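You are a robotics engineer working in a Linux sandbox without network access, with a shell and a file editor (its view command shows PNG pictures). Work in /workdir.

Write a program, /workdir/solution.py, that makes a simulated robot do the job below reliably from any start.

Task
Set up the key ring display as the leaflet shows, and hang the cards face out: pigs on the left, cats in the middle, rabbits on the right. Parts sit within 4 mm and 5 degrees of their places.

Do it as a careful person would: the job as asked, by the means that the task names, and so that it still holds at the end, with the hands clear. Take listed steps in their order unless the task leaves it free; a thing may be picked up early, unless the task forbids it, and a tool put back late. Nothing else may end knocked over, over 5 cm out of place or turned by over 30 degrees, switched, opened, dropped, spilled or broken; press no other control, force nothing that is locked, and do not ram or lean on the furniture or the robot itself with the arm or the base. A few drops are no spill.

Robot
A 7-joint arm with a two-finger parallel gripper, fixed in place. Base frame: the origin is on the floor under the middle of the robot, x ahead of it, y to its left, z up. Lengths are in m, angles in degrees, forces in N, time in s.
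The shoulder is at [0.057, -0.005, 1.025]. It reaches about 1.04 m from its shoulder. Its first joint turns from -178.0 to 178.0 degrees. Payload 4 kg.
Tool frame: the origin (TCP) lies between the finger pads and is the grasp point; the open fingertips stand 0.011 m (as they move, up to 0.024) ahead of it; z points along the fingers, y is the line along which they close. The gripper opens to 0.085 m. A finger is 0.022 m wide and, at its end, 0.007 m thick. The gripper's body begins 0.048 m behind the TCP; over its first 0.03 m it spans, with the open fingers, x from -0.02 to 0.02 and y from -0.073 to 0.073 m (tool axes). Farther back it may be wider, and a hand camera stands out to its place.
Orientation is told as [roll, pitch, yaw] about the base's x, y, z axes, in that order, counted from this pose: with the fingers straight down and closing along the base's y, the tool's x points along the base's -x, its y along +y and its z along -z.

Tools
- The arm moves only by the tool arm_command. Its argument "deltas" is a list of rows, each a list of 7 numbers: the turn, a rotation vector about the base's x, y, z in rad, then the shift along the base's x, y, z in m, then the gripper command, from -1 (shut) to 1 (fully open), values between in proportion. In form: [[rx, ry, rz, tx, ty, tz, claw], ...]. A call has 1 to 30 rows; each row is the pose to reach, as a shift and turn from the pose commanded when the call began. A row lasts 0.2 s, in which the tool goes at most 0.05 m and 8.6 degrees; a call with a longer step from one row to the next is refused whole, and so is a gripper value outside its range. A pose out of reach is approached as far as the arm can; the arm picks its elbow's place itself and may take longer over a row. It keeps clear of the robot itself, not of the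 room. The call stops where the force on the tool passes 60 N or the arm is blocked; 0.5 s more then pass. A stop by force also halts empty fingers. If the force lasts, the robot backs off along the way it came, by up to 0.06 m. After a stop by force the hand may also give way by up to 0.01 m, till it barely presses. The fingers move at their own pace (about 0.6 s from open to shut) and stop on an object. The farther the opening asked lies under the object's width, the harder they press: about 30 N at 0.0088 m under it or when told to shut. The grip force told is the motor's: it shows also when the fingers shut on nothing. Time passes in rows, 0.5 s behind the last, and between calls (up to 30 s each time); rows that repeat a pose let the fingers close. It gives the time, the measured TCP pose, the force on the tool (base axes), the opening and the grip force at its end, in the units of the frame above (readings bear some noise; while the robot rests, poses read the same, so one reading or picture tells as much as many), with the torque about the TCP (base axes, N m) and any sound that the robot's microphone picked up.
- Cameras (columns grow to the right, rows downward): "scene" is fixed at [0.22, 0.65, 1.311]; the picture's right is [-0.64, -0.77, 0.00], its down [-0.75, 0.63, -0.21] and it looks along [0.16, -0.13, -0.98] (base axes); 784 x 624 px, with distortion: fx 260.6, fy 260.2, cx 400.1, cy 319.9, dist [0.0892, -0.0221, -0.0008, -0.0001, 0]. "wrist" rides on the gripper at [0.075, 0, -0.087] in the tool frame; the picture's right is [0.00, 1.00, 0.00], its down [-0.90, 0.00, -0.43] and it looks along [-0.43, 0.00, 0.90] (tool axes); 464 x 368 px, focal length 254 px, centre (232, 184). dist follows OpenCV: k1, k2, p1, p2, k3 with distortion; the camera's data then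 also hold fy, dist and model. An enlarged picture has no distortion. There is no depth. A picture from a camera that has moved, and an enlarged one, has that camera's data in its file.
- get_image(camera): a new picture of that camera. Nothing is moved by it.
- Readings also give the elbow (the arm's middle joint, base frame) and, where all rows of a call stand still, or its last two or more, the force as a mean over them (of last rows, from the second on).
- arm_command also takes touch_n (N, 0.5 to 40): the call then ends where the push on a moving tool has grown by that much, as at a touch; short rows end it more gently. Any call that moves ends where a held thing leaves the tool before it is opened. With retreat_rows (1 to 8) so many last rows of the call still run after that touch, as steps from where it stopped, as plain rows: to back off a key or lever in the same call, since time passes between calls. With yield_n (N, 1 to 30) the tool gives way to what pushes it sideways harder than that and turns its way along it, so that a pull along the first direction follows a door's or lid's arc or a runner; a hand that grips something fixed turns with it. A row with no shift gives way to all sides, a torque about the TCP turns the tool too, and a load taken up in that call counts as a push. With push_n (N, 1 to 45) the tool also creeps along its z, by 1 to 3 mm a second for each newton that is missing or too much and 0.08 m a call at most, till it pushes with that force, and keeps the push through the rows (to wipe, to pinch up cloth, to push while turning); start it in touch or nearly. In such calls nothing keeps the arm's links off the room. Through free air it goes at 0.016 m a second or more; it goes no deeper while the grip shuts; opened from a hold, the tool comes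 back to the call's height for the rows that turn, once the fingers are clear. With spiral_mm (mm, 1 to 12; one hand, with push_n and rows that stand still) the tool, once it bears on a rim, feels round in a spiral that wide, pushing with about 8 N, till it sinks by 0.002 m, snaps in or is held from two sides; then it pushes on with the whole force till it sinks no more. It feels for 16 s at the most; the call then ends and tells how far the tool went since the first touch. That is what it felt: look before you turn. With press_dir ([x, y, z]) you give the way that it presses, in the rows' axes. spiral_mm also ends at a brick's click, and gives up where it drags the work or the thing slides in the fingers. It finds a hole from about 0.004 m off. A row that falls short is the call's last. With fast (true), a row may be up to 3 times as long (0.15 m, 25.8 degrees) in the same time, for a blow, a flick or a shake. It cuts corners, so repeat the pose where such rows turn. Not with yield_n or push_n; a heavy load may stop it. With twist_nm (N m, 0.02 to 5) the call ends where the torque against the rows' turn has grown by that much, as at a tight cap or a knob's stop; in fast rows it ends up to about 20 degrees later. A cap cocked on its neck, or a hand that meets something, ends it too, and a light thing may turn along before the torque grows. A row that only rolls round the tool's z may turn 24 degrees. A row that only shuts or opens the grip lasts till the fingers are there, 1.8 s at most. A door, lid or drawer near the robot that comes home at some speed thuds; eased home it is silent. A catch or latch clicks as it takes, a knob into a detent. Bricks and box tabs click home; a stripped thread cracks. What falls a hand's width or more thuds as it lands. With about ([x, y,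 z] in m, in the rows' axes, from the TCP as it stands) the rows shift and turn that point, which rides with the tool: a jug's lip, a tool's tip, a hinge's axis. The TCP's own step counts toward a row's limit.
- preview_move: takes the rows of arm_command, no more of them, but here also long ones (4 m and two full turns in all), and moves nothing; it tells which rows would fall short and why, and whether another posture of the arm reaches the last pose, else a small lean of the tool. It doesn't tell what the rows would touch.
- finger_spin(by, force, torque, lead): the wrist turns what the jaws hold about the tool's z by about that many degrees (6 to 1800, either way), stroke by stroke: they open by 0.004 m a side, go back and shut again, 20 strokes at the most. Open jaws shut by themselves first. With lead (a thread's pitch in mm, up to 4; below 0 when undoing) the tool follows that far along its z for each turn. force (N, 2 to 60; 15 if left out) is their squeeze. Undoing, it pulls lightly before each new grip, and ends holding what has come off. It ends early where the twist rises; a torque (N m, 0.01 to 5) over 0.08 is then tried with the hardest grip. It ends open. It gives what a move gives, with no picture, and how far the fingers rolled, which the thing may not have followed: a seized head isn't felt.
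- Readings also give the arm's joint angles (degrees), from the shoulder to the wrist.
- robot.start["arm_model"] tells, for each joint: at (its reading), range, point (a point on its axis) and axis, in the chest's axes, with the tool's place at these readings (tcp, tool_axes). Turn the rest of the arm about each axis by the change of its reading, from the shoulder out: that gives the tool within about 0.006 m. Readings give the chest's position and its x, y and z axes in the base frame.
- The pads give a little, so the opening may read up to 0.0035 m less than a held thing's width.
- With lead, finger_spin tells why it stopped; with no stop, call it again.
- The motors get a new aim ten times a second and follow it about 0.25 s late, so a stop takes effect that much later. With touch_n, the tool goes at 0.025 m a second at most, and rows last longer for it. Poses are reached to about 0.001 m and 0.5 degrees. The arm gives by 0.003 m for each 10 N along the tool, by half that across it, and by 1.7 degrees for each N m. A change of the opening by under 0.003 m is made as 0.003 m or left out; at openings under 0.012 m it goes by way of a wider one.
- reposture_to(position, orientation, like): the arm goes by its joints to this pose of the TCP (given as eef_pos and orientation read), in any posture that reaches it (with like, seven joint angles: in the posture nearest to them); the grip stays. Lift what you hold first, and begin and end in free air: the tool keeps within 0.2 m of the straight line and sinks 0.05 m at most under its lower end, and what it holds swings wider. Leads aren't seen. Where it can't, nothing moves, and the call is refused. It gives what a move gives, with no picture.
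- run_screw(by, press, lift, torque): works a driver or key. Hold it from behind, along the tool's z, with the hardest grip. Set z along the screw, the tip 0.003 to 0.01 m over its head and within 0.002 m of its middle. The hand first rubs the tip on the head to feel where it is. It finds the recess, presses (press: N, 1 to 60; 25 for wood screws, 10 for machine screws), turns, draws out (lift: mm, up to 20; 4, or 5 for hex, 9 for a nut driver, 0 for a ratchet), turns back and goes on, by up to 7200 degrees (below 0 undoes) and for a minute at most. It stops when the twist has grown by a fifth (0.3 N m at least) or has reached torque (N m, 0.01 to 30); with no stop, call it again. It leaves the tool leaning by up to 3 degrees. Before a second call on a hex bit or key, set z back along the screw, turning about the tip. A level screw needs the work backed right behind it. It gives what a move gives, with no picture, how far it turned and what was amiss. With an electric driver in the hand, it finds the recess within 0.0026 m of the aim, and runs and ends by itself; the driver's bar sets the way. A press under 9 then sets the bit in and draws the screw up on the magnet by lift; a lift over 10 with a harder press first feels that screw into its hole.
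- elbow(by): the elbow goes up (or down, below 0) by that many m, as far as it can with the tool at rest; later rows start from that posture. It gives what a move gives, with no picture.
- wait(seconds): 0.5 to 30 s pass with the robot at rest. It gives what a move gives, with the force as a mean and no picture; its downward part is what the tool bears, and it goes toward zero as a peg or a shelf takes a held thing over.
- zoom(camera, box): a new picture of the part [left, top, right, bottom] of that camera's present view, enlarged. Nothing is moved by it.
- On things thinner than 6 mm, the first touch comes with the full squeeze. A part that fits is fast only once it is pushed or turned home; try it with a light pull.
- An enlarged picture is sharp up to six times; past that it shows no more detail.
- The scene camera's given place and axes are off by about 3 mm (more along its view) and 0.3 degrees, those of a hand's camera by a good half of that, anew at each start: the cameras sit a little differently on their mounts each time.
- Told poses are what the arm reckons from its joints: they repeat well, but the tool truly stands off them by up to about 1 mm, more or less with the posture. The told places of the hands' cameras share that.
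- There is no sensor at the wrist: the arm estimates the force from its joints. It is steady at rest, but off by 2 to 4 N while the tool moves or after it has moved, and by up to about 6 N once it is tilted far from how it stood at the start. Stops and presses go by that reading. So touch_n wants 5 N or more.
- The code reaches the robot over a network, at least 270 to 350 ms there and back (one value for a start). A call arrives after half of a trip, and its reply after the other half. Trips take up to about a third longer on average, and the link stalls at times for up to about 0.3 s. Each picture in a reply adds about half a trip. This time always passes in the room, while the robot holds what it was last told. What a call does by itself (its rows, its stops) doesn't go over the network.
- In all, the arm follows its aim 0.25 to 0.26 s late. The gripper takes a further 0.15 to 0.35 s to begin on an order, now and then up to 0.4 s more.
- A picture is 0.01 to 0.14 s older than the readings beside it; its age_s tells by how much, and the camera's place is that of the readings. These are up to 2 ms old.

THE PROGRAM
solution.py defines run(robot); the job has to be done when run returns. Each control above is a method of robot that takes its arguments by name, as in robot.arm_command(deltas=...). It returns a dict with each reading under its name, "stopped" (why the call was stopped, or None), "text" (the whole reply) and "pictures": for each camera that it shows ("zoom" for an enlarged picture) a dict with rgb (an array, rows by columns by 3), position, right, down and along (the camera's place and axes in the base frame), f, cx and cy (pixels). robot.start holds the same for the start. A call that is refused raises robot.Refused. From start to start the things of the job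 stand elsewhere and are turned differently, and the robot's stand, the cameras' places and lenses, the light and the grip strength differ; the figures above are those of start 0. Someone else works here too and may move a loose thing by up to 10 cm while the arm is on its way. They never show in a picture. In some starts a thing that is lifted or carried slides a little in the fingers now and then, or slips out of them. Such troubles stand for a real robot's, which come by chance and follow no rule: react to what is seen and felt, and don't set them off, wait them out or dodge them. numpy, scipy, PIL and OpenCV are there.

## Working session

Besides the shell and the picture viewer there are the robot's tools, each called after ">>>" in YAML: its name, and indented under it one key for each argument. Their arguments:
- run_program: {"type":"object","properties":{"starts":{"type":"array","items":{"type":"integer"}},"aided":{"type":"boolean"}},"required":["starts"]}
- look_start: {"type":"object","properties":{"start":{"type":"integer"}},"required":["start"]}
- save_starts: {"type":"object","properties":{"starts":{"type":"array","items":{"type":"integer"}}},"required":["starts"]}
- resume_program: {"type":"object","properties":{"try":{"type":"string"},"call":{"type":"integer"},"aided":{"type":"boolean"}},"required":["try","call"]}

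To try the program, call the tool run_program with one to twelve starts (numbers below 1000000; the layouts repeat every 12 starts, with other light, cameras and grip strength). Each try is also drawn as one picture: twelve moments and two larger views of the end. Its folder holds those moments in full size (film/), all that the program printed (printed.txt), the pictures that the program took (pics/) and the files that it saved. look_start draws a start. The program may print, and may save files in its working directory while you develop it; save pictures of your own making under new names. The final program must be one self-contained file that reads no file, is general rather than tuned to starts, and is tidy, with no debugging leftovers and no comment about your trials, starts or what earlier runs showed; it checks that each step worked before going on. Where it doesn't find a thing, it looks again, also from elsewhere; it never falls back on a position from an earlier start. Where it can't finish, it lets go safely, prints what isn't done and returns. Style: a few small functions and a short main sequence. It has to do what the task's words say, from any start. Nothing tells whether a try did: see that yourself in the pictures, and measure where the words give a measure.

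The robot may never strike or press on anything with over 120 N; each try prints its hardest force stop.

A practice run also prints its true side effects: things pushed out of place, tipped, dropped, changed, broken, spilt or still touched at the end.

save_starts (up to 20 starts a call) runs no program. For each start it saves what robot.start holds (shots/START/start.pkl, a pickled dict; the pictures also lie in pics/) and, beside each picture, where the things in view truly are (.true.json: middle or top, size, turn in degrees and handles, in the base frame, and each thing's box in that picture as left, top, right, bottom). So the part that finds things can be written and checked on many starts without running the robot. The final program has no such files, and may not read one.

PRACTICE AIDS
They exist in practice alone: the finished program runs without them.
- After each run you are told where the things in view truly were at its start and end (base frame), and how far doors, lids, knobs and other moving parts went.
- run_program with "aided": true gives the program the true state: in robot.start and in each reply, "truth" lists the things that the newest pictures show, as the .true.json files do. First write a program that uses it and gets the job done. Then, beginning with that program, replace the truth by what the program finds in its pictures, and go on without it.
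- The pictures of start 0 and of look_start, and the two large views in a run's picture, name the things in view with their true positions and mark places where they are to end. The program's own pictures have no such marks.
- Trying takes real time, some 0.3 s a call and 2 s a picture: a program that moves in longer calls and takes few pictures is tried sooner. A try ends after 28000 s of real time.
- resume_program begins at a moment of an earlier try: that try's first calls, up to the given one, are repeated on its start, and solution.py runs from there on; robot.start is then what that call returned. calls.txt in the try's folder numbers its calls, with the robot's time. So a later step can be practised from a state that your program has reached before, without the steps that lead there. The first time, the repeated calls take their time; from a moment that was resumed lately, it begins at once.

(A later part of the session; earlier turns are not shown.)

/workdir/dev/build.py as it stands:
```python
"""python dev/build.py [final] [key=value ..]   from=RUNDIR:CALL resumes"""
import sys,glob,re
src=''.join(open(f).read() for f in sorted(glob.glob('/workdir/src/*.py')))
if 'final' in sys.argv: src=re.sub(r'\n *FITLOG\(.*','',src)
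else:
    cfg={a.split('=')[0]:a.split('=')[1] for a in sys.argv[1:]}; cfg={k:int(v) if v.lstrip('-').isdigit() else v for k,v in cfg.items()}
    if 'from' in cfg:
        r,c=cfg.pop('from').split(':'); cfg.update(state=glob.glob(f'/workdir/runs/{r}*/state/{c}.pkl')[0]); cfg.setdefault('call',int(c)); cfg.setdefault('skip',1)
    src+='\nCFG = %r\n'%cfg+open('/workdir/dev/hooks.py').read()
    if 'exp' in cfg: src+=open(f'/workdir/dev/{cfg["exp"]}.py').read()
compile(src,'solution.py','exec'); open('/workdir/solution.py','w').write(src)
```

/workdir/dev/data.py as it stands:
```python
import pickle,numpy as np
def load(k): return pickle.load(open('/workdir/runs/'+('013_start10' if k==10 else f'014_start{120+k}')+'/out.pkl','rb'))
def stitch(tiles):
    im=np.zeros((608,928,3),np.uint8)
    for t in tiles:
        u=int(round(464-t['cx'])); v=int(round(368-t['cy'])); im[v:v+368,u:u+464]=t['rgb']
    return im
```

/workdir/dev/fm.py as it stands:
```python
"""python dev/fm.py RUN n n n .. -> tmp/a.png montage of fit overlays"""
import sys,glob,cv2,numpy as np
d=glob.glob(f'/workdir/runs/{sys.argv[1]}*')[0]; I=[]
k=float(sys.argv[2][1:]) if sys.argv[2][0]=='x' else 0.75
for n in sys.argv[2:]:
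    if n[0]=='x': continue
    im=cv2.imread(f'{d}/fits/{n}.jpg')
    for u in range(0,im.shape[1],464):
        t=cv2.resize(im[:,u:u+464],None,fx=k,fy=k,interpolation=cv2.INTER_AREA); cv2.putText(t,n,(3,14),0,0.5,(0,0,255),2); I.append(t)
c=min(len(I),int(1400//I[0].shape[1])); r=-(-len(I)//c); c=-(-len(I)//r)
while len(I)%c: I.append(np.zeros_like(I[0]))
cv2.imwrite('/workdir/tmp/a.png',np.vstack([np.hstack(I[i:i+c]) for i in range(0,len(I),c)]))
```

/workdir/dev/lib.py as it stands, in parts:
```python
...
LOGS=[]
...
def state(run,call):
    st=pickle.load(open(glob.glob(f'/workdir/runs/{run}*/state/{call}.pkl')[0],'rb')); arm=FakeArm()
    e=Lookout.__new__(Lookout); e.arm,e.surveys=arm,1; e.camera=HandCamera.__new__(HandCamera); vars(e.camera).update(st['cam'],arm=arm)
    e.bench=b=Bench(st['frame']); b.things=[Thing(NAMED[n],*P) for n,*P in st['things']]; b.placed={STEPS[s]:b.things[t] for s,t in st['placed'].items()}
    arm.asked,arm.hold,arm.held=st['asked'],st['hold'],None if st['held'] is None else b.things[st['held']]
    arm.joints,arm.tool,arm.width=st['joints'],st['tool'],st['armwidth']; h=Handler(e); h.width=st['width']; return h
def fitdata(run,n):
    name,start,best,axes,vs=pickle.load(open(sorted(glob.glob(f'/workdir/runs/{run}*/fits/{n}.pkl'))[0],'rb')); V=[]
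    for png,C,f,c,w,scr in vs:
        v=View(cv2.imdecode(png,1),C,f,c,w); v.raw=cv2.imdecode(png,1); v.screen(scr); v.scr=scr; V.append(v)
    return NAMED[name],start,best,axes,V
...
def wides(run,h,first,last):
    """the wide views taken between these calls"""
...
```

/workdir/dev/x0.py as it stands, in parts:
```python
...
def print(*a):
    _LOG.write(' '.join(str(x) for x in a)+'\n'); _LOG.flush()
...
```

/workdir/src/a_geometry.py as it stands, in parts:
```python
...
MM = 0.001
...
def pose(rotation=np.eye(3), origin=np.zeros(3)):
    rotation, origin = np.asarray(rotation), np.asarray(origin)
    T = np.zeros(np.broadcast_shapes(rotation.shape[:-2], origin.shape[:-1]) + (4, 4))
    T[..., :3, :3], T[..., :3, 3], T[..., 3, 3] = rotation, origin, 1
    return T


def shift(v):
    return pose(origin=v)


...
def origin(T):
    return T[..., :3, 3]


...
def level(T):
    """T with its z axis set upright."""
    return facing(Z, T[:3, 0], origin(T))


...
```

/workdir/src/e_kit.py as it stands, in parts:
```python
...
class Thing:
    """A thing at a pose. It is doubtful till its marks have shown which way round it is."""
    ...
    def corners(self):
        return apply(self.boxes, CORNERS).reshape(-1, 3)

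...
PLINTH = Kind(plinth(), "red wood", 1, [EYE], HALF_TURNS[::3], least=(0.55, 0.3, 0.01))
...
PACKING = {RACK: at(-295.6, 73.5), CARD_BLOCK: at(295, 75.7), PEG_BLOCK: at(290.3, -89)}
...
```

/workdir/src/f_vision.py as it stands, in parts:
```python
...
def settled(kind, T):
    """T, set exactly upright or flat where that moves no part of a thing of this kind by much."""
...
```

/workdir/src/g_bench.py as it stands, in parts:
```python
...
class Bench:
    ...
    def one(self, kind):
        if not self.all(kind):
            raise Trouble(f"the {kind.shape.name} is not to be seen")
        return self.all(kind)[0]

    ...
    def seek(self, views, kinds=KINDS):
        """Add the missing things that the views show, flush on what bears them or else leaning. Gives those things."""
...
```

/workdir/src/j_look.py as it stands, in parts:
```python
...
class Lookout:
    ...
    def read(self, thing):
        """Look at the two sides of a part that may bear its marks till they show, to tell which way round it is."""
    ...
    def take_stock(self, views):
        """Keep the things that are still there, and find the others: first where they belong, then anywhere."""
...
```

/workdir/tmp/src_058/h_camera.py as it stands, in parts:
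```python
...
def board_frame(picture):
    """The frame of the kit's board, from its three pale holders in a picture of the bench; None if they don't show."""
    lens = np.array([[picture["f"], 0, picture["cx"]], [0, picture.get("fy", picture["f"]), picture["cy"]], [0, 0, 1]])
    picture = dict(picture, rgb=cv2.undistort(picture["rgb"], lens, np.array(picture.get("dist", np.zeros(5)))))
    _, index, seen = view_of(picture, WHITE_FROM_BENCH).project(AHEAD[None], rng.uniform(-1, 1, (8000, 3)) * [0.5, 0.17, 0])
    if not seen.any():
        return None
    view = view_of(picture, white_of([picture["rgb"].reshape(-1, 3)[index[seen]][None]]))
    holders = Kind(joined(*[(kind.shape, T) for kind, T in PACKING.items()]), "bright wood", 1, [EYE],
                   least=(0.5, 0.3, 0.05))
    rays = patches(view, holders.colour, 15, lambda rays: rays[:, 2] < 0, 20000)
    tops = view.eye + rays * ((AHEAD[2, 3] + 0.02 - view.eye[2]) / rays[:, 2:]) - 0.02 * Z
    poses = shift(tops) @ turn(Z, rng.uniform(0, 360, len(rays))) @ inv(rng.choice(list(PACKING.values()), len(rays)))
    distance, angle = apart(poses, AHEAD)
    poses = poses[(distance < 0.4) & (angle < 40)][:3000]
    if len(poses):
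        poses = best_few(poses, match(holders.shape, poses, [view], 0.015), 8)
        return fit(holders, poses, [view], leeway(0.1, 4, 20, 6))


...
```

>>> run_program:
  starts: [24,25,26,28,30,31,32,34]
  aided: true

```text
start 24: the program ran to its end; ended at 0 s after 1 calls; force stops 0; side effects: none; picture: runs/063_start24/film.png
truly, at the start (base frame, m): display plinth middle [0.401, 0.472, 0.764], turned -133.0 degrees; grooved post middle [0.021, 0.632, 0.764], turned -1.0 degrees; grooved post middle [0.066, 0.679, 0.764], turned -1.0 degrees; peg panel middle [0.193, 0.821, 0.797], turned -43.0 degrees; dark wooden peg middle [0.428, 0.336, 0.78], turned -43.0 degrees; pig key ring card middle [0.608, 0.504, 0.754], turned -9.0 degrees; dark wooden peg middle [0.468, 0.299, 0.78], turned -43.0 degrees; cat key ring card middle [0.704, 0.333, 0.761], turned -110.0 degrees; dark wooden peg middle [0.508, 0.261, 0.78], turned -43.0 degrees; rabbit key ring card middle [0.545, 0.451, 0.792], turned -43.0 degrees; peg panel middle [0.155, 0.781, 0.797], turned -43.0 degrees; dark wooden peg middle [0.391, 0.297, 0.78], turned -43.0 degrees; pig key ring card middle [0.619, 0.279, 0.774], turned -31.0 degrees; dark wooden peg middle [0.431, 0.259, 0.78], turned -43.0 degrees; cat key ring card middle [0.497, 0.4, 0.792], turned -43.0 degrees; dark wooden peg middle [0.471, 0.222, 0.78], turned -43.0 degrees
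truly, at the end (base frame, m): display plinth middle [0.401, 0.472, 0.764], turned -133.0 degrees; grooved post middle [0.021, 0.632, 0.764], turned -1.0 degrees; grooved post middle [0.066, 0.679, 0.764], turned -1.0 degrees; peg panel middle [0.193, 0.821, 0.797], turned -43.0 degrees; dark wooden peg middle [0.428, 0.336, 0.78], turned -43.0 degrees; pig key ring card middle [0.608, 0.504, 0.754], turned -9.0 degrees; dark wooden peg middle [0.468, 0.299, 0.78], turned -43.0 degrees; cat key ring card middle [0.704, 0.333, 0.761], turned -110.0 degrees; dark wooden peg middle [0.508, 0.261, 0.78], turned -43.0 degrees; rabbit key ring card middle [0.545, 0.451, 0.792], turned -43.0 degrees; peg panel middle [0.155, 0.781, 0.797], turned -43.0 degrees; dark wooden peg middle [0.391, 0.297, 0.78], turned -43.0 degrees; pig key ring card middle [0.619, 0.279, 0.774], turned -31.0 degrees; dark wooden peg middle [0.431, 0.259, 0.78], turned -43.0 degrees; cat key ring card middle [0.497, 0.4, 0.792], turned -43.0 degrees; dark wooden peg middle [0.471, 0.222, 0.78], turned -43.0 degrees
                                                  ~~~~~~~~~~~~~~~^^^^^^
  File "solution.py", line 814, in colour_map
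    for feature, (low, high), soft in zip(self.features, COLOURS[colour], SOFTNESS)]
                                                         ~~~~~~~^^^^^^^^
KeyError: 'bright wood'

calls 1 real 4 cpu 1 troubles 0

start 25: the program ran to its end; ended at 1 s after 1 calls; force stops 0; side effects: none; picture: runs/063_start25/film.png
truly, at the start (base frame, m): display plinth middle [0.483, 0.574, 0.764], turned -134.0 degrees; grooved post middle [0.074, 0.601, 0.764], turned 37.0 degrees; grooved post middle [0.121, 0.646, 0.764], turned 37.0 degrees; peg panel middle [0.257, 0.779, 0.797], turned -47.0 degrees; dark wooden peg middle [0.461, 0.281, 0.78], turned -47.0 degrees; pig key ring card middle [0.622, 0.402, 0.764], turned -47.0 degrees; dark wooden peg middle [0.499, 0.241, 0.78], turned -47.0 degrees; cat key ring card middle [0.695, 0.272, 0.792], turned -47.0 degrees; dark wooden peg middle [0.537, 0.201, 0.78], turned -47.0 degrees; rabbit key ring card middle [0.585, 0.388, 0.792], turned -47.0 degrees; peg panel middle [0.217, 0.742, 0.797], turned -47.0 degrees; dark wooden peg middle [0.422, 0.244, 0.78], turned -47.0 degrees; pig key ring card middle [0.624, 0.192, 0.756], turned 48.0 degrees; dark wooden peg middle [0.46, 0.204, 0.78], turned -47.0 degrees; cat key ring card middle [0.554, 0.408, 0.779], turned 52.0 degrees; dark wooden peg middle [0.498, 0.164, 0.78], turned -47.0 degrees
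truly, at the end (base frame, m): display plinth middle [0.483, 0.574, 0.764], turned -134.0 degrees; grooved post middle [0.074, 0.601, 0.764], turned 37.0 degrees; grooved post middle [0.121, 0.646, 0.764], turned 37.0 degrees; peg panel middle [0.257, 0.779, 0.797], turned -47.0 degrees; dark wooden peg middle [0.461, 0.281, 0.78], turned -47.0 degrees; pig key ring card middle [0.622, 0.402, 0.764], turned -47.0 degrees; dark wooden peg middle [0.499, 0.241, 0.78], turned -47.0 degrees; cat key ring card middle [0.695, 0.272, 0.792], turned -47.0 degrees; dark wooden peg middle [0.537, 0.201, 0.78], turned -47.0 degrees; rabbit key ring card middle [0.585, 0.388, 0.792], turned -47.0 degrees; peg panel middle [0.217, 0.742, 0.797], turned -47.0 degrees; dark wooden peg middle [0.422, 0.244, 0.78], turned -47.0 degrees; pig key ring card middle [0.624, 0.192, 0.756], turned 48.0 degrees; dark wooden peg middle [0.46, 0.204, 0.78], turned -47.0 degrees; cat key ring card middle [0.554, 0.408, 0.779], turned 52.0 degrees; dark wooden peg middle [0.498, 0.164, 0.78], turned -47.0 degrees
                                                  ~~~~~~~~~~~~~~~^^^^^^
  File "solution.py", line 814, in colour_map
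    for feature, (low, high), soft in zip(self.features, COLOURS[colour], SOFTNESS)]
                                                         ~~~~~~~^^^^^^^^
KeyError: 'bright wood'

calls 1 real 1 cpu 1 troubles 0

start 26: the program ran to its end; ended at 1 s after 1 calls; force stops 0; side effects: none; picture: runs/063_start26/film.png
truly, at the start (base frame, m): display plinth middle [0.329, 0.518, 0.764], turned -45.0 degrees; grooved post middle [-0.006, 0.593, 0.764], turned 37.0 degrees; grooved post middle [0.04, 0.639, 0.764], turned 37.0 degrees; peg panel middle [0.171, 0.777, 0.797], turned -45.0 degrees; dark wooden peg middle [0.392, 0.286, 0.78], turned -45.0 degrees; pig key ring card middle [0.569, 0.34, 0.792], turned -45.0 degrees; dark wooden peg middle [0.431, 0.247, 0.78], turned -45.0 degrees; cat key ring card middle [0.702, 0.295, 0.756], turned -131.0 degrees; dark wooden peg middle [0.47, 0.208, 0.78], turned -45.0 degrees; rabbit key ring card middle [0.512, 0.397, 0.792], turned -45.0 degrees; peg panel middle [0.132, 0.738, 0.797], turned -45.0 degrees; dark wooden peg middle [0.354, 0.248, 0.78], turned -45.0 degrees; pig key ring card middle [0.594, 0.196, 0.786], turned 118.0 degrees; dark wooden peg middle [0.393, 0.209, 0.78], turned -45.0 degrees; cat key ring card middle [0.463, 0.347, 0.792], turned -45.0 degrees; dark wooden peg middle [0.432, 0.17, 0.78], turned -45.0 degrees
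truly, at the end (base frame, m): display plinth middle [0.329, 0.518, 0.764], turned -45.0 degrees; grooved post middle [-0.006, 0.593, 0.764], turned 37.0 degrees; grooved post middle [0.04, 0.639, 0.764], turned 37.0 degrees; peg panel middle [0.171, 0.777, 0.797], turned -45.0 degrees; dark wooden peg middle [0.392, 0.286, 0.78], turned -45.0 degrees; pig key ring card middle [0.569, 0.34, 0.792], turned -45.0 degrees; dark wooden peg middle [0.431, 0.247, 0.78], turned -45.0 degrees; cat key ring card middle [0.702, 0.295, 0.756], turned -131.0 degrees; dark wooden peg middle [0.47, 0.208, 0.78], turned -45.0 degrees; rabbit key ring card middle [0.512, 0.397, 0.792], turned -45.0 degrees; peg panel middle [0.132, 0.738, 0.797], turned -45.0 degrees; dark wooden peg middle [0.354, 0.248, 0.78], turned -45.0 degrees; pig key ring card middle [0.594, 0.196, 0.786], turned 118.0 degrees; dark wooden peg middle [0.393, 0.209, 0.78], turned -45.0 degrees; cat key ring card middle [0.463, 0.347, 0.792], turned -45.0 degrees; dark wooden peg middle [0.432, 0.17, 0.78], turned -45.0 degrees
                                                  ~~~~~~~~~~~~~~~^^^^^^
  File "solution.py", line 814, in colour_map
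    for feature, (low, high), soft in zip(self.features, COLOURS[colour], SOFTNESS)]
                                                         ~~~~~~~^^^^^^^^
KeyError: 'bright wood'

calls 1 real 3 cpu 1 troubles 0

start 28: the program ran to its end; ended at 0 s after 1 calls; force stops 0; side effects: none; picture: runs/063_start28/film.png
truly, at the start (base frame, m): display plinth middle [0.263, 0.42, 0.764], turned -156.0 degrees; grooved post middle [0.004, 0.569, 0.764], turned -117.0 degrees; grooved post middle [0.05, 0.615, 0.764], turned -117.0 degrees; peg panel middle [0.18, 0.753, 0.797], turned -44.0 degrees; dark wooden peg middle [0.403, 0.264, 0.78], turned -44.0 degrees; pig key ring card middle [0.58, 0.319, 0.792], turned -44.0 degrees; dark wooden peg middle [0.443, 0.225, 0.78], turned -44.0 degrees; cat key ring card middle [0.681, 0.322, 0.755], turned -45.0 degrees; dark wooden peg middle [0.481, 0.186, 0.78], turned -45.0 degrees; rabbit key ring card middle [0.564, 0.376, 0.761], turned -35.0 degrees; peg panel middle [0.142, 0.714, 0.797], turned -44.0 degrees; dark wooden peg middle [0.366, 0.225, 0.78], turned -44.0 degrees; pig key ring card middle [0.664, 0.205, 0.756], turned 136.0 degrees; dark wooden peg middle [0.405, 0.186, 0.78], turned -44.0 degrees; cat key ring card middle [0.474, 0.325, 0.792], turned -44.0 degrees; dark wooden peg middle [0.444, 0.148, 0.78], turned -44.0 degrees
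truly, at the end (base frame, m): display plinth middle [0.263, 0.42, 0.764], turned -156.0 degrees; grooved post middle [0.004, 0.569, 0.764], turned -117.0 degrees; grooved post middle [0.05, 0.615, 0.764], turned -117.0 degrees; peg panel middle [0.18, 0.753, 0.797], turned -44.0 degrees; dark wooden peg middle [0.403, 0.264, 0.78], turned -44.0 degrees; pig key ring card middle [0.58, 0.319, 0.792], turned -44.0 degrees; dark wooden peg middle [0.443, 0.225, 0.78], turned -44.0 degrees; cat key ring card middle [0.681, 0.322, 0.755], turned -45.0 degrees; dark wooden peg middle [0.481, 0.186, 0.78], turned -45.0 degrees; rabbit key ring card middle [0.564, 0.376, 0.761], turned -35.0 degrees; peg panel middle [0.142, 0.714, 0.797], turned -44.0 degrees; dark wooden peg middle [0.366, 0.225, 0.78], turned -44.0 degrees; pig key ring card middle [0.664, 0.205, 0.756], turned 136.0 degrees; dark wooden peg middle [0.405, 0.186, 0.78], turned -44.0 degrees; cat key ring card middle [0.474, 0.325, 0.792], turned -44.0 degrees; dark wooden peg middle [0.444, 0.148, 0.78], turned -44.0 degrees
                                                  ~~~~~~~~~~~~~~~^^^^^^
  File "solution.py", line 814, in colour_map
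    for feature, (low, high), soft in zip(self.features, COLOURS[colour], SOFTNESS)]
                                                         ~~~~~~~^^^^^^^^
KeyError: 'bright wood'

calls 1 real 4 cpu 1 troubles 0

start 30: the program ran to its end; ended at 1 s after 1 calls; force stops 0; side effects: none; picture: runs/063_start30/film.png
truly, at the start (base frame, m): display plinth middle [0.303, 0.579, 0.764], turned -142.0 degrees; grooved post middle [-0.006, 0.63, 0.764], turned 41.0 degrees; grooved post middle [0.042, 0.674, 0.764], turned 41.0 degrees; peg panel middle [0.181, 0.803, 0.797], turned -48.0 degrees; dark wooden peg middle [0.373, 0.301, 0.78], turned -48.0 degrees; pig key ring card middle [0.61, 0.384, 0.756], turned 54.0 degrees; dark wooden peg middle [0.41, 0.26, 0.78], turned -48.0 degrees; cat key ring card middle [0.647, 0.373, 0.748], turned -137.0 degrees; dark wooden peg middle [0.447, 0.219, 0.78], turned -48.0 degrees; rabbit key ring card middle [0.521, 0.473, 0.756], turned 53.0 degrees; peg panel middle [0.14, 0.767, 0.797], turned -48.0 degrees; dark wooden peg middle [0.333, 0.265, 0.78], turned -48.0 degrees; pig key ring card middle [0.555, 0.238, 0.792], turned -48.0 degrees; dark wooden peg middle [0.37, 0.224, 0.78], turned -48.0 degrees; cat key ring card middle [0.448, 0.357, 0.792], turned -48.0 degrees; dark wooden peg middle [0.406, 0.183, 0.78], turned -48.0 degrees
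truly, at the end (base frame, m): display plinth middle [0.303, 0.579, 0.764], turned -142.0 degrees; grooved post middle [-0.006, 0.63, 0.764], turned 41.0 degrees; grooved post middle [0.042, 0.674, 0.764], turned 41.0 degrees; peg panel middle [0.181, 0.803, 0.797], turned -48.0 degrees; dark wooden peg middle [0.373, 0.301, 0.78], turned -48.0 degrees; pig key ring card middle [0.61, 0.384, 0.756], turned 54.0 degrees; dark wooden peg middle [0.41, 0.26, 0.78], turned -48.0 degrees; cat key ring card middle [0.647, 0.373, 0.748], turned -137.0 degrees; dark wooden peg middle [0.447, 0.219, 0.78], turned -48.0 degrees; rabbit key ring card middle [0.521, 0.473, 0.756], turned 53.0 degrees; peg panel middle [0.14, 0.767, 0.797], turned -48.0 degrees; dark wooden peg middle [0.333, 0.265, 0.78], turned -48.0 degrees; pig key ring card middle [0.555, 0.238, 0.792], turned -48.0 degrees; dark wooden peg middle [0.37, 0.224, 0.78], turned -48.0 degrees; cat key ring card middle [0.448, 0.357, 0.792], turned -48.0 degrees; dark wooden peg middle [0.406, 0.183, 0.78], turned -48.0 degrees
                                                  ~~~~~~~~~~~~~~~^^^^^^
  File "solution.py", line 814, in colour_map
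    for feature, (low, high), soft in zip(self.features, COLOURS[colour], SOFTNESS)]
                                                         ~~~~~~~^^^^^^^^
KeyError: 'bright wood'

calls 1 real 1 cpu 1 troubles 0

start 31: the program ran to its end; ended at 1 s after 1 calls; force stops 0; side effects: none; picture: runs/063_start31/film.png
truly, at the start (base frame, m): display plinth middle [0.218, 0.622, 0.764], turned 50.0 degrees; grooved post middle [-0.046, 0.648, 0.764], turned 49.0 degrees; grooved post middle [0.0, 0.694, 0.764], turned 49.0 degrees; peg panel middle [0.132, 0.832, 0.797], turned -45.0 degrees; dark wooden peg middle [0.35, 0.34, 0.78], turned -45.0 degrees; pig key ring card middle [0.565, 0.523, 0.744], turned 129.0 degrees; dark wooden peg middle [0.389, 0.301, 0.78], turned -45.0 degrees; cat key ring card middle [0.66, 0.358, 0.756], turned 21.0 degrees; dark wooden peg middle [0.428, 0.262, 0.78], turned -45.0 degrees; rabbit key ring card middle [0.471, 0.45, 0.792], turned -45.0 degrees; peg panel middle [0.093, 0.793, 0.797], turned -45.0 degrees; dark wooden peg middle [0.312, 0.302, 0.78], turned -45.0 degrees; pig key ring card middle [0.478, 0.261, 0.76], turned -66.0 degrees; dark wooden peg middle [0.351, 0.263, 0.78], turned -45.0 degrees; cat key ring card middle [0.338, 0.417, 0.756], turned 93.0 degrees; dark wooden peg middle [0.39, 0.224, 0.78], turned -45.0 degrees
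truly, at the end (base frame, m): display plinth middle [0.218, 0.622, 0.764], turned 50.0 degrees; grooved post middle [-0.046, 0.648, 0.764], turned 49.0 degrees; grooved post middle [0.0, 0.694, 0.764], turned 49.0 degrees; peg panel middle [0.132, 0.832, 0.797], turned -45.0 degrees; dark wooden peg middle [0.35, 0.34, 0.78], turned -45.0 degrees; pig key ring card middle [0.565, 0.523, 0.744], turned 129.0 degrees; dark wooden peg middle [0.389, 0.301, 0.78], turned -45.0 degrees; cat key ring card middle [0.66, 0.358, 0.756], turned 21.0 degrees; dark wooden peg middle [0.428, 0.262, 0.78], turned -45.0 degrees; rabbit key ring card middle [0.471, 0.45, 0.792], turned -45.0 degrees; peg panel middle [0.093, 0.793, 0.797], turned -45.0 degrees; dark wooden peg middle [0.312, 0.302, 0.78], turned -45.0 degrees; pig key ring card middle [0.478, 0.261, 0.76], turned -66.0 degrees; dark wooden peg middle [0.351, 0.263, 0.78], turned -45.0 degrees; cat key ring card middle [0.338, 0.417, 0.756], turned 93.0 degrees; dark wooden peg middle [0.39, 0.224, 0.78], turned -45.0 degrees
                                                  ~~~~~~~~~~~~~~~^^^^^^
  File "solution.py", line 814, in colour_map
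    for feature, (low, high), soft in zip(self.features, COLOURS[colour], SOFTNESS)]
                                                         ~~~~~~~^^^^^^^^
KeyError: 'bright wood'

calls 1 real 1 cpu 1 troubles 0

start 32: the program ran to its end; ended at 1 s after 1 calls; force stops 0; side effects: none; picture: runs/063_start32/film.png
truly, at the start (base frame, m): display plinth middle [0.226, 0.388, 0.764], turned -135.0 degrees; grooved post middle [-0.028, 0.565, 0.764], turned -127.0 degrees; grooved post middle [0.019, 0.61, 0.764], turned -127.0 degrees; peg panel middle [0.153, 0.744, 0.797], turned -46.0 degrees; dark wooden peg middle [0.361, 0.247, 0.78], turned -46.0 degrees; pig key ring card middle [0.657, 0.308, 0.746], turned 124.0 degrees; dark wooden peg middle [0.399, 0.207, 0.78], turned -46.0 degrees; cat key ring card middle [0.686, 0.247, 0.755], turned 20.0 degrees; dark wooden peg middle [0.437, 0.167, 0.78], turned -46.0 degrees; rabbit key ring card middle [0.508, 0.374, 0.761], turned -75.0 degrees; peg panel middle [0.114, 0.706, 0.797], turned -46.0 degrees; dark wooden peg middle [0.322, 0.21, 0.78], turned -46.0 degrees; pig key ring card middle [0.595, 0.132, 0.753], turned 135.0 degrees; dark wooden peg middle [0.36, 0.17, 0.78], turned -46.0 degrees; cat key ring card middle [0.417, 0.307, 0.761], turned 154.0 degrees; dark wooden peg middle [0.398, 0.13, 0.78], turned -46.0 degrees
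truly, at the end (base frame, m): display plinth middle [0.226, 0.388, 0.764], turned -135.0 degrees; grooved post middle [-0.028, 0.565, 0.764], turned -127.0 degrees; grooved post middle [0.019, 0.61, 0.764], turned -127.0 degrees; peg panel middle [0.153, 0.744, 0.797], turned -46.0 degrees; dark wooden peg middle [0.361, 0.247, 0.78], turned -46.0 degrees; pig key ring card middle [0.657, 0.308, 0.746], turned 124.0 degrees; dark wooden peg middle [0.399, 0.207, 0.78], turned -46.0 degrees; cat key ring card middle [0.686, 0.247, 0.755], turned 20.0 degrees; dark wooden peg middle [0.437, 0.167, 0.78], turned -46.0 degrees; rabbit key ring card middle [0.508, 0.374, 0.761], turned -75.0 degrees; peg panel middle [0.114, 0.706, 0.797], turned -46.0 degrees; dark wooden peg middle [0.322, 0.21, 0.78], turned -46.0 degrees; pig key ring card middle [0.595, 0.132, 0.753], turned 135.0 degrees; dark wooden peg middle [0.36, 0.17, 0.78], turned -46.0 degrees; cat key ring card middle [0.417, 0.307, 0.761], turned 154.0 degrees; dark wooden peg middle [0.398, 0.13, 0.78], turned -46.0 degrees
                                                  ~~~~~~~~~~~~~~~^^^^^^
  File "solution.py", line 814, in colour_map
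    for feature, (low, high), soft in zip(self.features, COLOURS[colour], SOFTNESS)]
                                                         ~~~~~~~^^^^^^^^
KeyError: 'bright wood'

calls 1 real 2 cpu 1 troubles 0

start 34: the program ran to its end; ended at 1 s after 1 calls; force stops 0; side effects: none; picture: runs/063_start34/film.png
truly, at the start (base frame, m): display plinth middle [0.35, 0.441, 0.764], turned 23.0 degrees; grooved post middle [0.067, 0.573, 0.764], turned -114.0 degrees; grooved post middle [0.114, 0.618, 0.764], turned -114.0 degrees; peg panel middle [0.249, 0.752, 0.797], turned -46.0 degrees; dark wooden peg middle [0.455, 0.255, 0.78], turned -46.0 degrees; pig key ring card middle [0.634, 0.304, 0.792], turned -46.0 degrees; dark wooden peg middle [0.493, 0.215, 0.78], turned -46.0 degrees; cat key ring card middle [0.689, 0.246, 0.792], turned -46.0 degrees; dark wooden peg middle [0.531, 0.175, 0.78], turned -46.0 degrees; rabbit key ring card middle [0.639, 0.45, 0.744], turned 134.0 degrees; peg panel middle [0.209, 0.714, 0.797], turned -46.0 degrees; dark wooden peg middle [0.416, 0.218, 0.78], turned -46.0 degrees; pig key ring card middle [0.594, 0.193, 0.756], turned -136.0 degrees; dark wooden peg middle [0.454, 0.178, 0.78], turned -46.0 degrees; cat key ring card middle [0.471, 0.344, 0.756], turned 164.0 degrees; dark wooden peg middle [0.492, 0.138, 0.78], turned -46.0 degrees
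truly, at the end (base frame, m): display plinth middle [0.35, 0.441, 0.764], turned 23.0 degrees; grooved post middle [0.067, 0.573, 0.764], turned -114.0 degrees; grooved post middle [0.114, 0.618, 0.764], turned -114.0 degrees; peg panel middle [0.249, 0.752, 0.797], turned -46.0 degrees; dark wooden peg middle [0.455, 0.255, 0.78], turned -46.0 degrees; pig key ring card middle [0.634, 0.304, 0.792], turned -46.0 degrees; dark wooden peg middle [0.493, 0.215, 0.78], turned -46.0 degrees; cat key ring card middle [0.689, 0.246, 0.792], turned -46.0 degrees; dark wooden peg middle [0.531, 0.175, 0.78], turned -46.0 degrees; rabbit key ring card middle [0.639, 0.45, 0.744], turned 134.0 degrees; peg panel middle [0.209, 0.714, 0.797], turned -46.0 degrees; dark wooden peg middle [0.416, 0.218, 0.78], turned -46.0 degrees; pig key ring card middle [0.594, 0.193, 0.756], turned -136.0 degrees; dark wooden peg middle [0.454, 0.178, 0.78], turned -46.0 degrees; cat key ring card middle [0.471, 0.344, 0.756], turned 164.0 degrees; dark wooden peg middle [0.492, 0.138, 0.78], turned -46.0 degrees
                                                  ~~~~~~~~~~~~~~~^^^^^^
  File "solution.py", line 814, in colour_map
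    for feature, (low, high), soft in zip(self.features, COLOURS[colour], SOFTNESS)]
                                                         ~~~~~~~^^^^^^^^
KeyError: 'bright wood'

calls 1 real 1 cpu 2 troubles 0
```

```bash
cd /workdir; grep -n "bright wood" src/*; sed -i 's/"bright wood"/"pale wood"/' src/h_camera.py; grep -n "def board_frame" -A22 src/h_camera.py; python dev/build.py chaos=1 until=45; rm -rf runs/063_*
```

```text
src/h_camera.py:26:    holders = Kind(joined(*[(kind.shape, T) for kind, T in PACKING.items()]), "bright wood", 1, [EYE],
18:def board_frame(picture):
19-    """The frame of the kit's board, from its three pale holders in a picture of the bench; None if they don't show."""
20-    lens = np.array([[picture["f"], 0, picture["cx"]], [0, picture.get("fy", picture["f"]), picture["cy"]], [0, 0, 1]])
21-    picture = dict(picture, rgb=cv2.undistort(picture["rgb"], lens, np.array(picture.get("dist", np.zeros(5)))))
22-    _, index, seen = view_of(picture, WHITE_FROM_BENCH).project(AHEAD[None], rng.uniform(-1, 1, (8000, 3)) * [0.5, 0.17, 0])
23-    if not seen.any():
24-        return None
25-    view = view_of(picture, white_of([picture["rgb"].reshape(-1, 3)[index[seen]][None]]))
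26-    holders = Kind(joined(*[(kind.shape, T) for kind, T in PACKING.items()]), "pale wood", 1, [EYE],
27-                   least=(0.5, 0.3, 0.05))
28-    rays = patches(view, holders.colour, 15, lambda rays: rays[:, 2] < 0, 20000)
29-    tops = view.eye + rays * ((AHEAD[2, 3] + 0.02 - view.eye[2]) / rays[:, 2:]) - 0.02 * Z
30-    poses = shift(tops) @ turn(Z, rng.uniform(0, 360, len(rays))) @ inv(rng.choice(list(PACKING.values()), len(rays)))
31-    distance, angle = apart(poses, AHEAD)
32-    poses = poses[(distance < 0.4) & (angle < 40)][:3000]
33-    if len(poses):
34-        poses = best_few(poses, match(holders.shape, poses, [view], 0.015), 8)
35-        return fit(holders, poses, [view], leeway(0.1, 4, 20, 6))
36-
37-
38-def pads():
39-    """The grey strips on the sides of the open fingers, in the tool frame."""
40-    shape, tip = Shape("pads", 1.5), fingertip(OPEN) / MM - 3.3
```

>>> run_program:
  starts: [24]
  aided: true

```text
start 24: the program ran to its end; ended at 0 s after 1 calls; force stops 0; side effects: none; picture: runs/064_start24/film.png
truly, at the start (base frame, m): display plinth middle [0.401, 0.472, 0.764], turned -133.0 degrees; grooved post middle [0.021, 0.632, 0.764], turned -1.0 degrees; grooved post middle [0.066, 0.679, 0.764], turned -1.0 degrees; peg panel middle [0.193, 0.821, 0.797], turned -43.0 degrees; dark wooden peg middle [0.428, 0.336, 0.78], turned -43.0 degrees; pig key ring card middle [0.608, 0.504, 0.754], turned -9.0 degrees; dark wooden peg middle [0.468, 0.299, 0.78], turned -43.0 degrees; cat key ring card middle [0.704, 0.333, 0.761], turned -110.0 degrees; dark wooden peg middle [0.508, 0.261, 0.78], turned -43.0 degrees; rabbit key ring card middle [0.545, 0.451, 0.792], turned -43.0 degrees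; peg panel middle [0.155, 0.781, 0.797], turned -43.0 degrees; dark wooden peg middle [0.391, 0.297, 0.78], turned -43.0 degrees; pig key ring card middle [0.619, 0.279, 0.774], turned -31.0 degrees; dark wooden peg middle [0.431, 0.259, 0.78], turned -43.0 degrees; cat key ring card middle [0.497, 0.4, 0.792], turned -43.0 degrees; dark wooden peg middle [0.471, 0.222, 0.78], turned -43.0 degrees
truly, at the end (base frame, m): display plinth middle [0.401, 0.472, 0.764], turned -133.0 degrees; grooved post middle [0.021, 0.632, 0.764], turned -1.0 degrees; grooved post middle [0.066, 0.679, 0.764], turned -1.0 degrees; peg panel middle [0.193, 0.821, 0.797], turned -43.0 degrees; dark wooden peg middle [0.428, 0.336, 0.78], turned -43.0 degrees; pig key ring card middle [0.608, 0.504, 0.754], turned -9.0 degrees; dark wooden peg middle [0.468, 0.299, 0.78], turned -43.0 degrees; cat key ring card middle [0.704, 0.333, 0.761], turned -110.0 degrees; dark wooden peg middle [0.508, 0.261, 0.78], turned -43.0 degrees; rabbit key ring card middle [0.545, 0.451, 0.792], turned -43.0 degrees; peg panel middle [0.155, 0.781, 0.797], turned -43.0 degrees; dark wooden peg middle [0.391, 0.297, 0.78], turned -43.0 degrees; pig key ring card middle [0.619, 0.279, 0.774], turned -31.0 degrees; dark wooden peg middle [0.431, 0.259, 0.78], turned -43.0 degrees; cat key ring card middle [0.497, 0.4, 0.792], turned -43.0 degrees; dark wooden peg middle [0.471, 0.222, 0.78], turned -43.0 degrees
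                 ~~~~~~~^^^^^^^^^^^^^^
    a = empty(shape, dtype, order, device=device)
TypeError: 'function' object cannot be interpreted as an integer

calls 1 real 1 cpu 1 troubles 0
```

```bash
cd /workdir; export OMP_NUM_THREADS=1 OPENBLAS_NUM_THREADS=1; sed -i 's/patches(view, holders.colour, 15, lambda/patches(view, holders.colour, 0.1, 15, lambda/' src/h_camera.py; cat > tmp/q.py <<'E'
exec(open('/workdir/dev/lib.py').read())
for f in sorted(glob.glob('/workdir/shots/*/start.pkl')):
    st=pickle.load(open(f,'rb')); LOGS.clear(); F=board_frame(st['pictures']['scene'])
    print(f.split('/')[-2],None if F is None else LOGS[-1][1][:2],end='; ')
E
python tmp/q.py; python -m pyflakes --version 2>/dev/null; python dev/build.py chaos=1 until=45
```

```text
0 [0.76 0.68]; 1 [0.78 0.58]; 10 [0.76 0.71]; 11 [0.75 0.56]; 15 [0.65 0.53]; 2 [0.66 0.54]; 200 [0.7 0.6]; 201 [0.74 0.55]; 202 [0.77 0.68]; 203 [0.77 0.54]; 204 [0.71 0.58]; 205 [0.63 0.64]; 206 [0.7  0.62]; 207 [0.7  0.49]; 208 [0.77 0.66]; 209 [0.73 0.57]; 210 [0.78 0.78]; 211 [0.66 0.55]; 212 [0.67 0.61]; 213 [0.74 0.55]; 214 [0.74 0.68]; 215 [0.68 0.63]; 216 [0.75 0.71]; 217 [0.67 0.59]; 218 [0.73 0.62]; 3 [0.75 0.59]; 4 [0.77 0.76]; 5 [0.71 0.59]; 6 [0.74 0.72]; 7 [0.77 0.64]; 8 [0.66 0.59]; 9 [0.69 0.52]; 
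```

>>> run_program:
  starts: [24]
  aided: true

```text
start 24: the program ran to its end; ended at 106 s after 45 calls; force stops 0; side effects: none; picture: runs/065_start24/film.png
truly, at the start (base frame, m): display plinth middle [0.401, 0.472, 0.764], turned -133.0 degrees; grooved post middle [0.021, 0.632, 0.764], turned -1.0 degrees; grooved post middle [0.066, 0.679, 0.764], turned -1.0 degrees; peg panel middle [0.193, 0.821, 0.797], turned -43.0 degrees; dark wooden peg middle [0.428, 0.336, 0.78], turned -43.0 degrees; pig key ring card middle [0.608, 0.504, 0.754], turned -9.0 degrees; dark wooden peg middle [0.468, 0.299, 0.78], turned -43.0 degrees; cat key ring card middle [0.704, 0.333, 0.761], turned -110.0 degrees; dark wooden peg middle [0.508, 0.261, 0.78], turned -43.0 degrees; rabbit key ring card middle [0.545, 0.451, 0.792], turned -43.0 degrees; peg panel middle [0.155, 0.781, 0.797], turned -43.0 degrees; dark wooden peg middle [0.391, 0.297, 0.78], turned -43.0 degrees; pig key ring card middle [0.619, 0.279, 0.774], turned -31.0 degrees; dark wooden peg middle [0.431, 0.259, 0.78], turned -43.0 degrees; cat key ring card middle [0.497, 0.4, 0.792], turned -43.0 degrees; dark wooden peg middle [0.471, 0.222, 0.78], turned -43.0 degrees
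truly, at the end (base frame, m): display plinth middle [0.401, 0.472, 0.764], turned -133.0 degrees; grooved post middle [0.021, 0.632, 0.764], turned -1.0 degrees; grooved post middle [0.066, 0.679, 0.764], turned -1.0 degrees; peg panel middle [0.193, 0.821, 0.797], turned -43.0 degrees; dark wooden peg middle [0.428, 0.336, 0.78], turned -43.0 degrees; pig key ring card middle [0.608, 0.504, 0.754], turned -9.0 degrees; dark wooden peg middle [0.468, 0.299, 0.78], turned -43.0 degrees; cat key ring card middle [0.704, 0.333, 0.761], turned -110.0 degrees; dark wooden peg middle [0.508, 0.261, 0.78], turned -43.0 degrees; rabbit key ring card middle [0.545, 0.451, 0.792], turned -43.0 degrees; peg panel middle [0.155, 0.781, 0.797], turned -43.0 degrees; dark wooden peg middle [0.391, 0.297, 0.78], turned -43.0 degrees; pig key ring card middle [0.619, 0.279, 0.774], turned -31.0 degrees; dark wooden peg middle [0.431, 0.259, 0.78], turned -43.0 degrees; cat key ring card middle [0.497, 0.4, 0.792], turned -43.0 degrees; dark wooden peg middle [0.471, 0.222, 0.78], turned -43.0 degrees
halt until
calls 45 real 65 cpu 20 troubles 0
```

```bash
cd /workdir; cut -c1-150 runs/065_start24/log.txt | head -40
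```

```text
0 0s look_over
21 17s fit#1 pads [0.98 1] [0 0 0] [0.4 -0.7 2.9] 
26 37s fit#2 header [0.67 0.86] [-18.5 178.3 -0.2] [0.4 -0.7 -0.2] 
26 38s fit#3 header [0.7 0.87] [-7.1 -0.9 179.4] [0.5 -0.3 0.3] 
26 38s examine header[-70 43 29] x[0.8 -0.7 0] z[0 0 1] -> GONE 
30 43s fit#4 pink card [0.77 1] [-0.1 -5.9 0.8] [0.2 0.2 0.1] ERR [-0.3 0 -2.2]
30 44s fit#5 pink card [0.77 1] [-1.8 -4.5 0.9] [0.1 0.2 0.2] ERR [-0.3 0 -2.1]
30 44s examine pink card[223 182 -1] x[0.8 0.6 -0.1] z[-0.6 0.8 -0.1] -> pink card[224 183 -2] x[0.8 0.6 -0.1] z[-0.6 0.8 -0.1] ERR [-0.3 0 -2.1]
34 49s fit#6 pink card [0.75 1] [0.1 1.9 0.2] [0 0.1 -0.5] ERR [-0.8 -1.2 -1.9]
34 49s fit#7 pink card [0.75 1] [0.2 1.5 -0.2] [0 0 -0.5] ERR [-0.8 -1.2 -1.9]
34 49s examine pink card[386 27 20] x[1 0.2 0] z[-0.2 1 0] -> pink card[385 26 18] x[1 0.2 0] z[-0.2 1 0] ERR [-0.8 -1.2 -1.9]
39 55s fit#8 yellow card [0.72 1] [-1.8 0.8 0.3] [-0.3 0 0.4] ERR [-1 -0.5 -1.6]
39 56s fit#9 yellow card [0.72 1] [-1.7 0.7 0.6] [-0.3 0 -0.1] ERR [-1.1 -0.5 -1.6]
39 56s examine yellow card[413 125 17] x[0.4 -0.9 -0.1] z[-0.9 -0.4 0.3] -> yellow card[412 125 18] x[0.4 -0.9 -0.2] z[-0.8 -0.4 0.3] ERR [-1 -0.5 -1.
44 62s fit#10 blue card [0.71 1] [2.3 -1.8 0.3] [0.1 0.5 -0.8] ERR [74.8 -106.4 -39.7]
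44 63s fit#11 blue card [0.72 1] [1.8 1.9 0.4] [-0.1 0.2 -1] ERR [74.9 -106.4 -40]
44 63s examine blue card[290 -4 2] x[0 1 0] z[-1 0 0] -> GONE ERR [75.3 -106.2 -35.9]
45 65s END t 105.4
```

```bash
cd /workdir; python dev/fm.py 065_start24 x0.6 3 11
```

```text
(no output)
```

View /workdir/tmp/a.png

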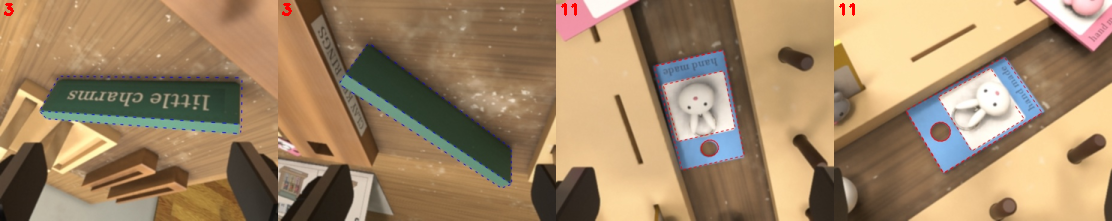

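```bash
cd /workdir; export OMP_NUM_THREADS=1 OPENBLAS_NUM_THREADS=1; cat > tmp/q.py <<'E'
exec(open('/workdir/dev/lib.py').read())
h=state('058_start15',19); B=h.bench
h.camera.white=fitdata('065_start24',3)[4][0].features and pickle.load(open('/workdir/runs/065_start24/fits/3.pkl','rb'))[4][0][4]
for n in (2,3,10,11):
    k,s,b,a,V=fitdata('065_start24',n); t=Thing(k,settled(k,b)); print(k.shape.name,origin(s)[2]/MM,origin(b)[2]/MM,t.corners[:,2].min()/MM)
for r in ('058_start13','058_start15','058_start16','058_start17','058_start19','058_start22','058_start23','058_start33'):
    import os
    c=min(int(f[:-4]) for f in os.listdir(f'/workdir/runs/{r}/state')); B=state(r,c).bench; print(r,B.frame[2,3]/MM,[round(B.one(k).pose[2,3]/MM,1) for k in PACKING],round(B.one(PLINTH).pose[2,3]/MM-15,1))
E
python tmp/q.py; grep -n "def clearance" -A22 src/a_geometry.py
```

```text
header 773.4605462334445 773.2778682109072 747.2778400570223
header 773.0333442756894 773.3579010958942 747.3577529191048
blue card 746.8495035545689 746.0262777181655 743.0192277284481
blue card 746.7446439443659 745.7076486735177 742.2572284397792
058_start13 747.8204022508419 [np.float64(748.1), np.float64(747.4), np.float64(748.0)] 747.2
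058_start15 749.0465887070462 [np.float64(748.9), np.float64(748.9), np.float64(749.4)] 748.0
058_start16 747.890631283974 [np.float64(748.1), np.float64(747.4), np.float64(748.1)] 749.1
058_start17 747.3610612699172 [np.float64(748.4), np.float64(745.9), np.float64(747.7)] 747.0
058_start19 748.6746895637335 [np.float64(748.0), np.float64(748.5), np.float64(749.5)] 748.1
058_start22 748.5286731469178 [np.float64(748.5), np.float64(748.5), np.float64(748.6)] 747.2
058_start23 748.7805682946097 [np.float64(748.8), np.float64(748.6), np.float64(749.0)] 749.4
058_start33 749.0178038290834 [np.float64(749.8), np.float64(748.5), np.float64(748.8)] 748.1
149:def clearance(bodies, obstacles, most=0.03, grace=0.0):
150-    """For each body (a row of boxes), its distance from the nearest obstacle, up to most. Each obstacle counts as
151-    farther off by its grace."""
152-    result = np.full(len(bodies), most)
153-    boxes = bodies.reshape(-1, 4, 4)[:, :3].transpose(1, 2, 0).astype(np.float32, order="C")
154-    reach = np.abs(boxes[:, :3]).sum(1) + most
155-    for obstacle, extra in zip(np.float32(obstacles), np.broadcast_to(grace, len(obstacles))):
156-        sides, middle, sizes = obstacle[:3, :3], obstacle[:3, 3:], norm(obstacle[:3, :3], axis=0)
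157-        near = np.flatnonzero((np.abs(boxes[:, 3] - middle) < reach + np.abs(sides).sum(1, keepdims=True)).all(0))
158-        if len(near):
159-            local = boxes.take(near, 2)
160-            local[:, 3] -= middle
161-            local = ((sides / sizes).T @ local.reshape(3, -1)).reshape(3, 4, -1)
162-            least = (np.abs(local[:, 3]) - np.abs(local[:, :3]).sum(1) - sizes[:, None]).max(0) + extra
163-            nearer = np.flatnonzero(least < result[near // bodies.shape[1]])
164-            if len(nearer):
165-                found = gaps(local.take(nearer, 2), sizes).astype(float) + extra
166-                np.minimum.at(result, near[nearer] // bodies.shape[1], found)
167-    return result
168-
169-
170-def entering(eye, ways, boxes):
171-    """After how many times its length each way from the eye first enters a box; inf where it misses all."""
```

```bash
cd /workdir; export OMP_NUM_THREADS=1 OPENBLAS_NUM_THREADS=1; sed -n 38,114p src/h_camera.py | grep -v '^\s*$' | head -64
```

```text
def pads():
    """The grey strips on the sides of the open fingers, in the tool frame."""
    shape, tip = Shape("pads", 1.5), fingertip(OPEN) / MM - 3.3
    for s in (-1, 1):
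        for y in (44 * s, 49.1 * s):
            shape.line([(11, y, tip - 32), (11, y, tip - 2)], X)
        shape.line([(11, 42.5 * s, tip), (11, 48.6 * s, tip)], X, weight=3)
        shape.face(np.array([11, 46.5 * s, tip - 16]) * MM, Y * 2 * MM, Z * 15 * MM, "grey")
    return Kind(shape, "grey", 1, [])
class HandCamera:
    """The wrist camera: its told place on the tool, the error of its mount, and its white."""
    def __init__(self, arm):
        picture = arm.robot.start["pictures"]["wrist"]
        self.arm, self.lens, self.mount, self.white = arm, inv(arm.tool) @ camera_of(picture), EYE, None
        self.f, self.centre = picture["f"], np.array([picture["cx"], picture["cy"]])
        self.size = np.array(picture["rgb"].shape[1::-1])
    def pixels(self, tool, points):
        local = apply(inv(tool @ self.lens @ self.mount), points)
        return local[:, :2] / np.maximum(local[:, 2:], 0.01) * self.f + self.centre
    def zoom(self, corner, size):
        frame = [int(value) for value in (*corner, *(corner + size))]
        picture = self.arm.robot.zoom(camera="wrist", box=frame)["pictures"]["zoom"]
        self.arm.locate(camera_of(picture) @ inv(self.lens))
        return picture
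    def view(self, picture, hand):
        """The view of a picture, with these boxes in the tool frame in the way."""
        return view_of(picture, self.white, self.mount, camera_of(picture) @ inv(self.lens) @ hand)
    def close_up(self, points, screens):
        """An enlarged view of these points."""
        pixels = np.clip(self.pixels(self.arm.tool, points), 0, self.size)
        share = np.clip(((np.ptp(pixels, axis=0) + 24) / self.size).max(), 1 / 6, 1)
        size = np.round(self.size * share)
        corner = np.clip((pixels.min(0) + pixels.max(0) - size) // 2, 0, self.size - size)
        view = self.view(self.zoom(corner, size), hand_screens(self.arm.width))
        view.screen(screens)
        return view
    def wide_picture(self):
        """The picture at twice its sharpness, put together from four enlarged ones."""
        (width, height), half = self.size, self.size // 2
        corners = [np.array([u, v]) for u in (0, half[0]) for v in (0, height // 3)]
        tiles = [self.zoom(corner, half) for corner in corners]
        total = np.zeros((height + height // 3 * 2, 2 * width, 4), np.float32)
        ramp = np.minimum(np.arange(height) + 1, height - np.arange(height))[:, None, None]
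        for (u, v), tile in zip(corners, tiles):
            total[2 * v:2 * v + height, 2 * u:2 * u + width] += np.dstack([tile["rgb"], np.ones((height, width))]) * ramp
        return dict(tiles[0], rgb=total[..., :3] / total[..., 3:])
    def calibrate(self, white):
        """Note the white, and find the error of the mount from where the open fingers show."""
        tool, strips, size = self.arm.tool, pads(), self.size // 4
        middles = self.pixels(tool, apply(tool, np.array([[0.011, y, -0.008] for y in (-0.046, 0.046)])))
        views = [view_of(self.zoom(middle - size / 2, size), white) for middle in middles.round()]
        found = fit(strips, [tool] * 4, views, leeway(0.01, 0.01, 3, 3))
        if found is None:
            raise Trouble("the fingers don't show in the hand's camera")
        self.white, self.mount = white, shift(-origin(inv(tool) @ found) @ self.lens[:3, :3])
    def aimed(self, target, way, distance, across):
        """The tool pose from which the camera looks along way at a target, with across to the picture's right."""
        return facing(way, across, target - distance * unit(way)) @ inv(self.lens)
    def sight(self, tool, points, areas, screens):
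        """How well the camera would see a surface, given by points and normals times areas, from this tool pose."""
        eye, pixels = origin(tool @ self.lens), self.pixels(tool, points)
        seen = (np.abs(pixels - self.size / 2) < self.size / 2 - 8).all(1) & ~hidden(eye, points, screens)
        facing_eye = np.maximum((unit(eye - points) * areas).sum(1), 0) / norm(areas, axis=1).sum()
        return seen @ (facing_eye * np.minimum(0.2 / norm(eye - points, axis=1), 1) ** 0.5)
```

```bash
cd /workdir; export OMP_NUM_THREADS=1 OPENBLAS_NUM_THREADS=1; cat > tmp/q.py <<'E'
exec(open('/workdir/dev/lib.py').read())
h=state('058_start15',19); B=h.bench
name,start,best,axes,vs=pickle.load(open('/workdir/runs/065_start24/fits/1.pkl','rb'))
h.camera.white=vs[0][4]; lens=inv(start)@vs[0][1]; h.camera.lens=lens; h.camera.mount=shift(-origin(inv(start)@best)@lens[:3,:3])
f=sorted(glob.glob('/workdir/runs/065_start24/pics/*scene.json'))[-1]; p=dict(json.load(open(f)),rgb=cv2.imread(f[:-5]+'.png')[...,::-1])
for n in range(3):
    B.frame=level(board_frame(p)); B.things=[]; B.placed={}; print('scene',origin(B.frame)/MM)
    V=wides('065_start24',h,0,20); h.eyes.gather=lambda V: B.seek(V); LOGS.clear(); h.eyes.take_stock(V)
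    print(len(V),origin(B.frame)/MM,[(origin(inv(B.frame)@B.one(k).pose)/MM).round(1) for k in PACKING],[l[1][:2] for l in LOGS if l[0] in('rack','card block','peg block')],origin(B.one(PLINTH).pose)/MM)
E
python tmp/q.py
```

```text
scene [325.98 521.6  746.18]
3 [319.09 523.88 747.68] [array([-295.1,   73.4,   -1.4]), array([294.4,  75.7,   0.4]), array([290.4, -88.9,   0.9])] [array([0.48, 0.5 ]), array([0.56, 0.73]), array([0.74, 1.  ])] [400.84 470.86 762.5 ]
scene [325.98 521.6  746.19]
3 [319.15 523.94 747.67] [array([-295.1,   73.4,   -1.4]), array([294.4,  75.7,   0.5]), array([290.4, -89. ,   0.9])] [array([0.48, 0.5 ]), array([0.56, 0.73]), array([0.74, 1.  ])] [400.84 470.86 762.5 ]
scene [325.98 521.6  746.18]
3 [319.08 523.86 747.67] [array([-295.1,   73.4,   -1.4]), array([294.4,  75.7,   0.4]), array([290.4, -88.9,   0.9])] [array([0.48, 0.5 ]), array([0.56, 0.73]), array([0.74, 1.  ])] [400.83 470.86 762.5 ]
```

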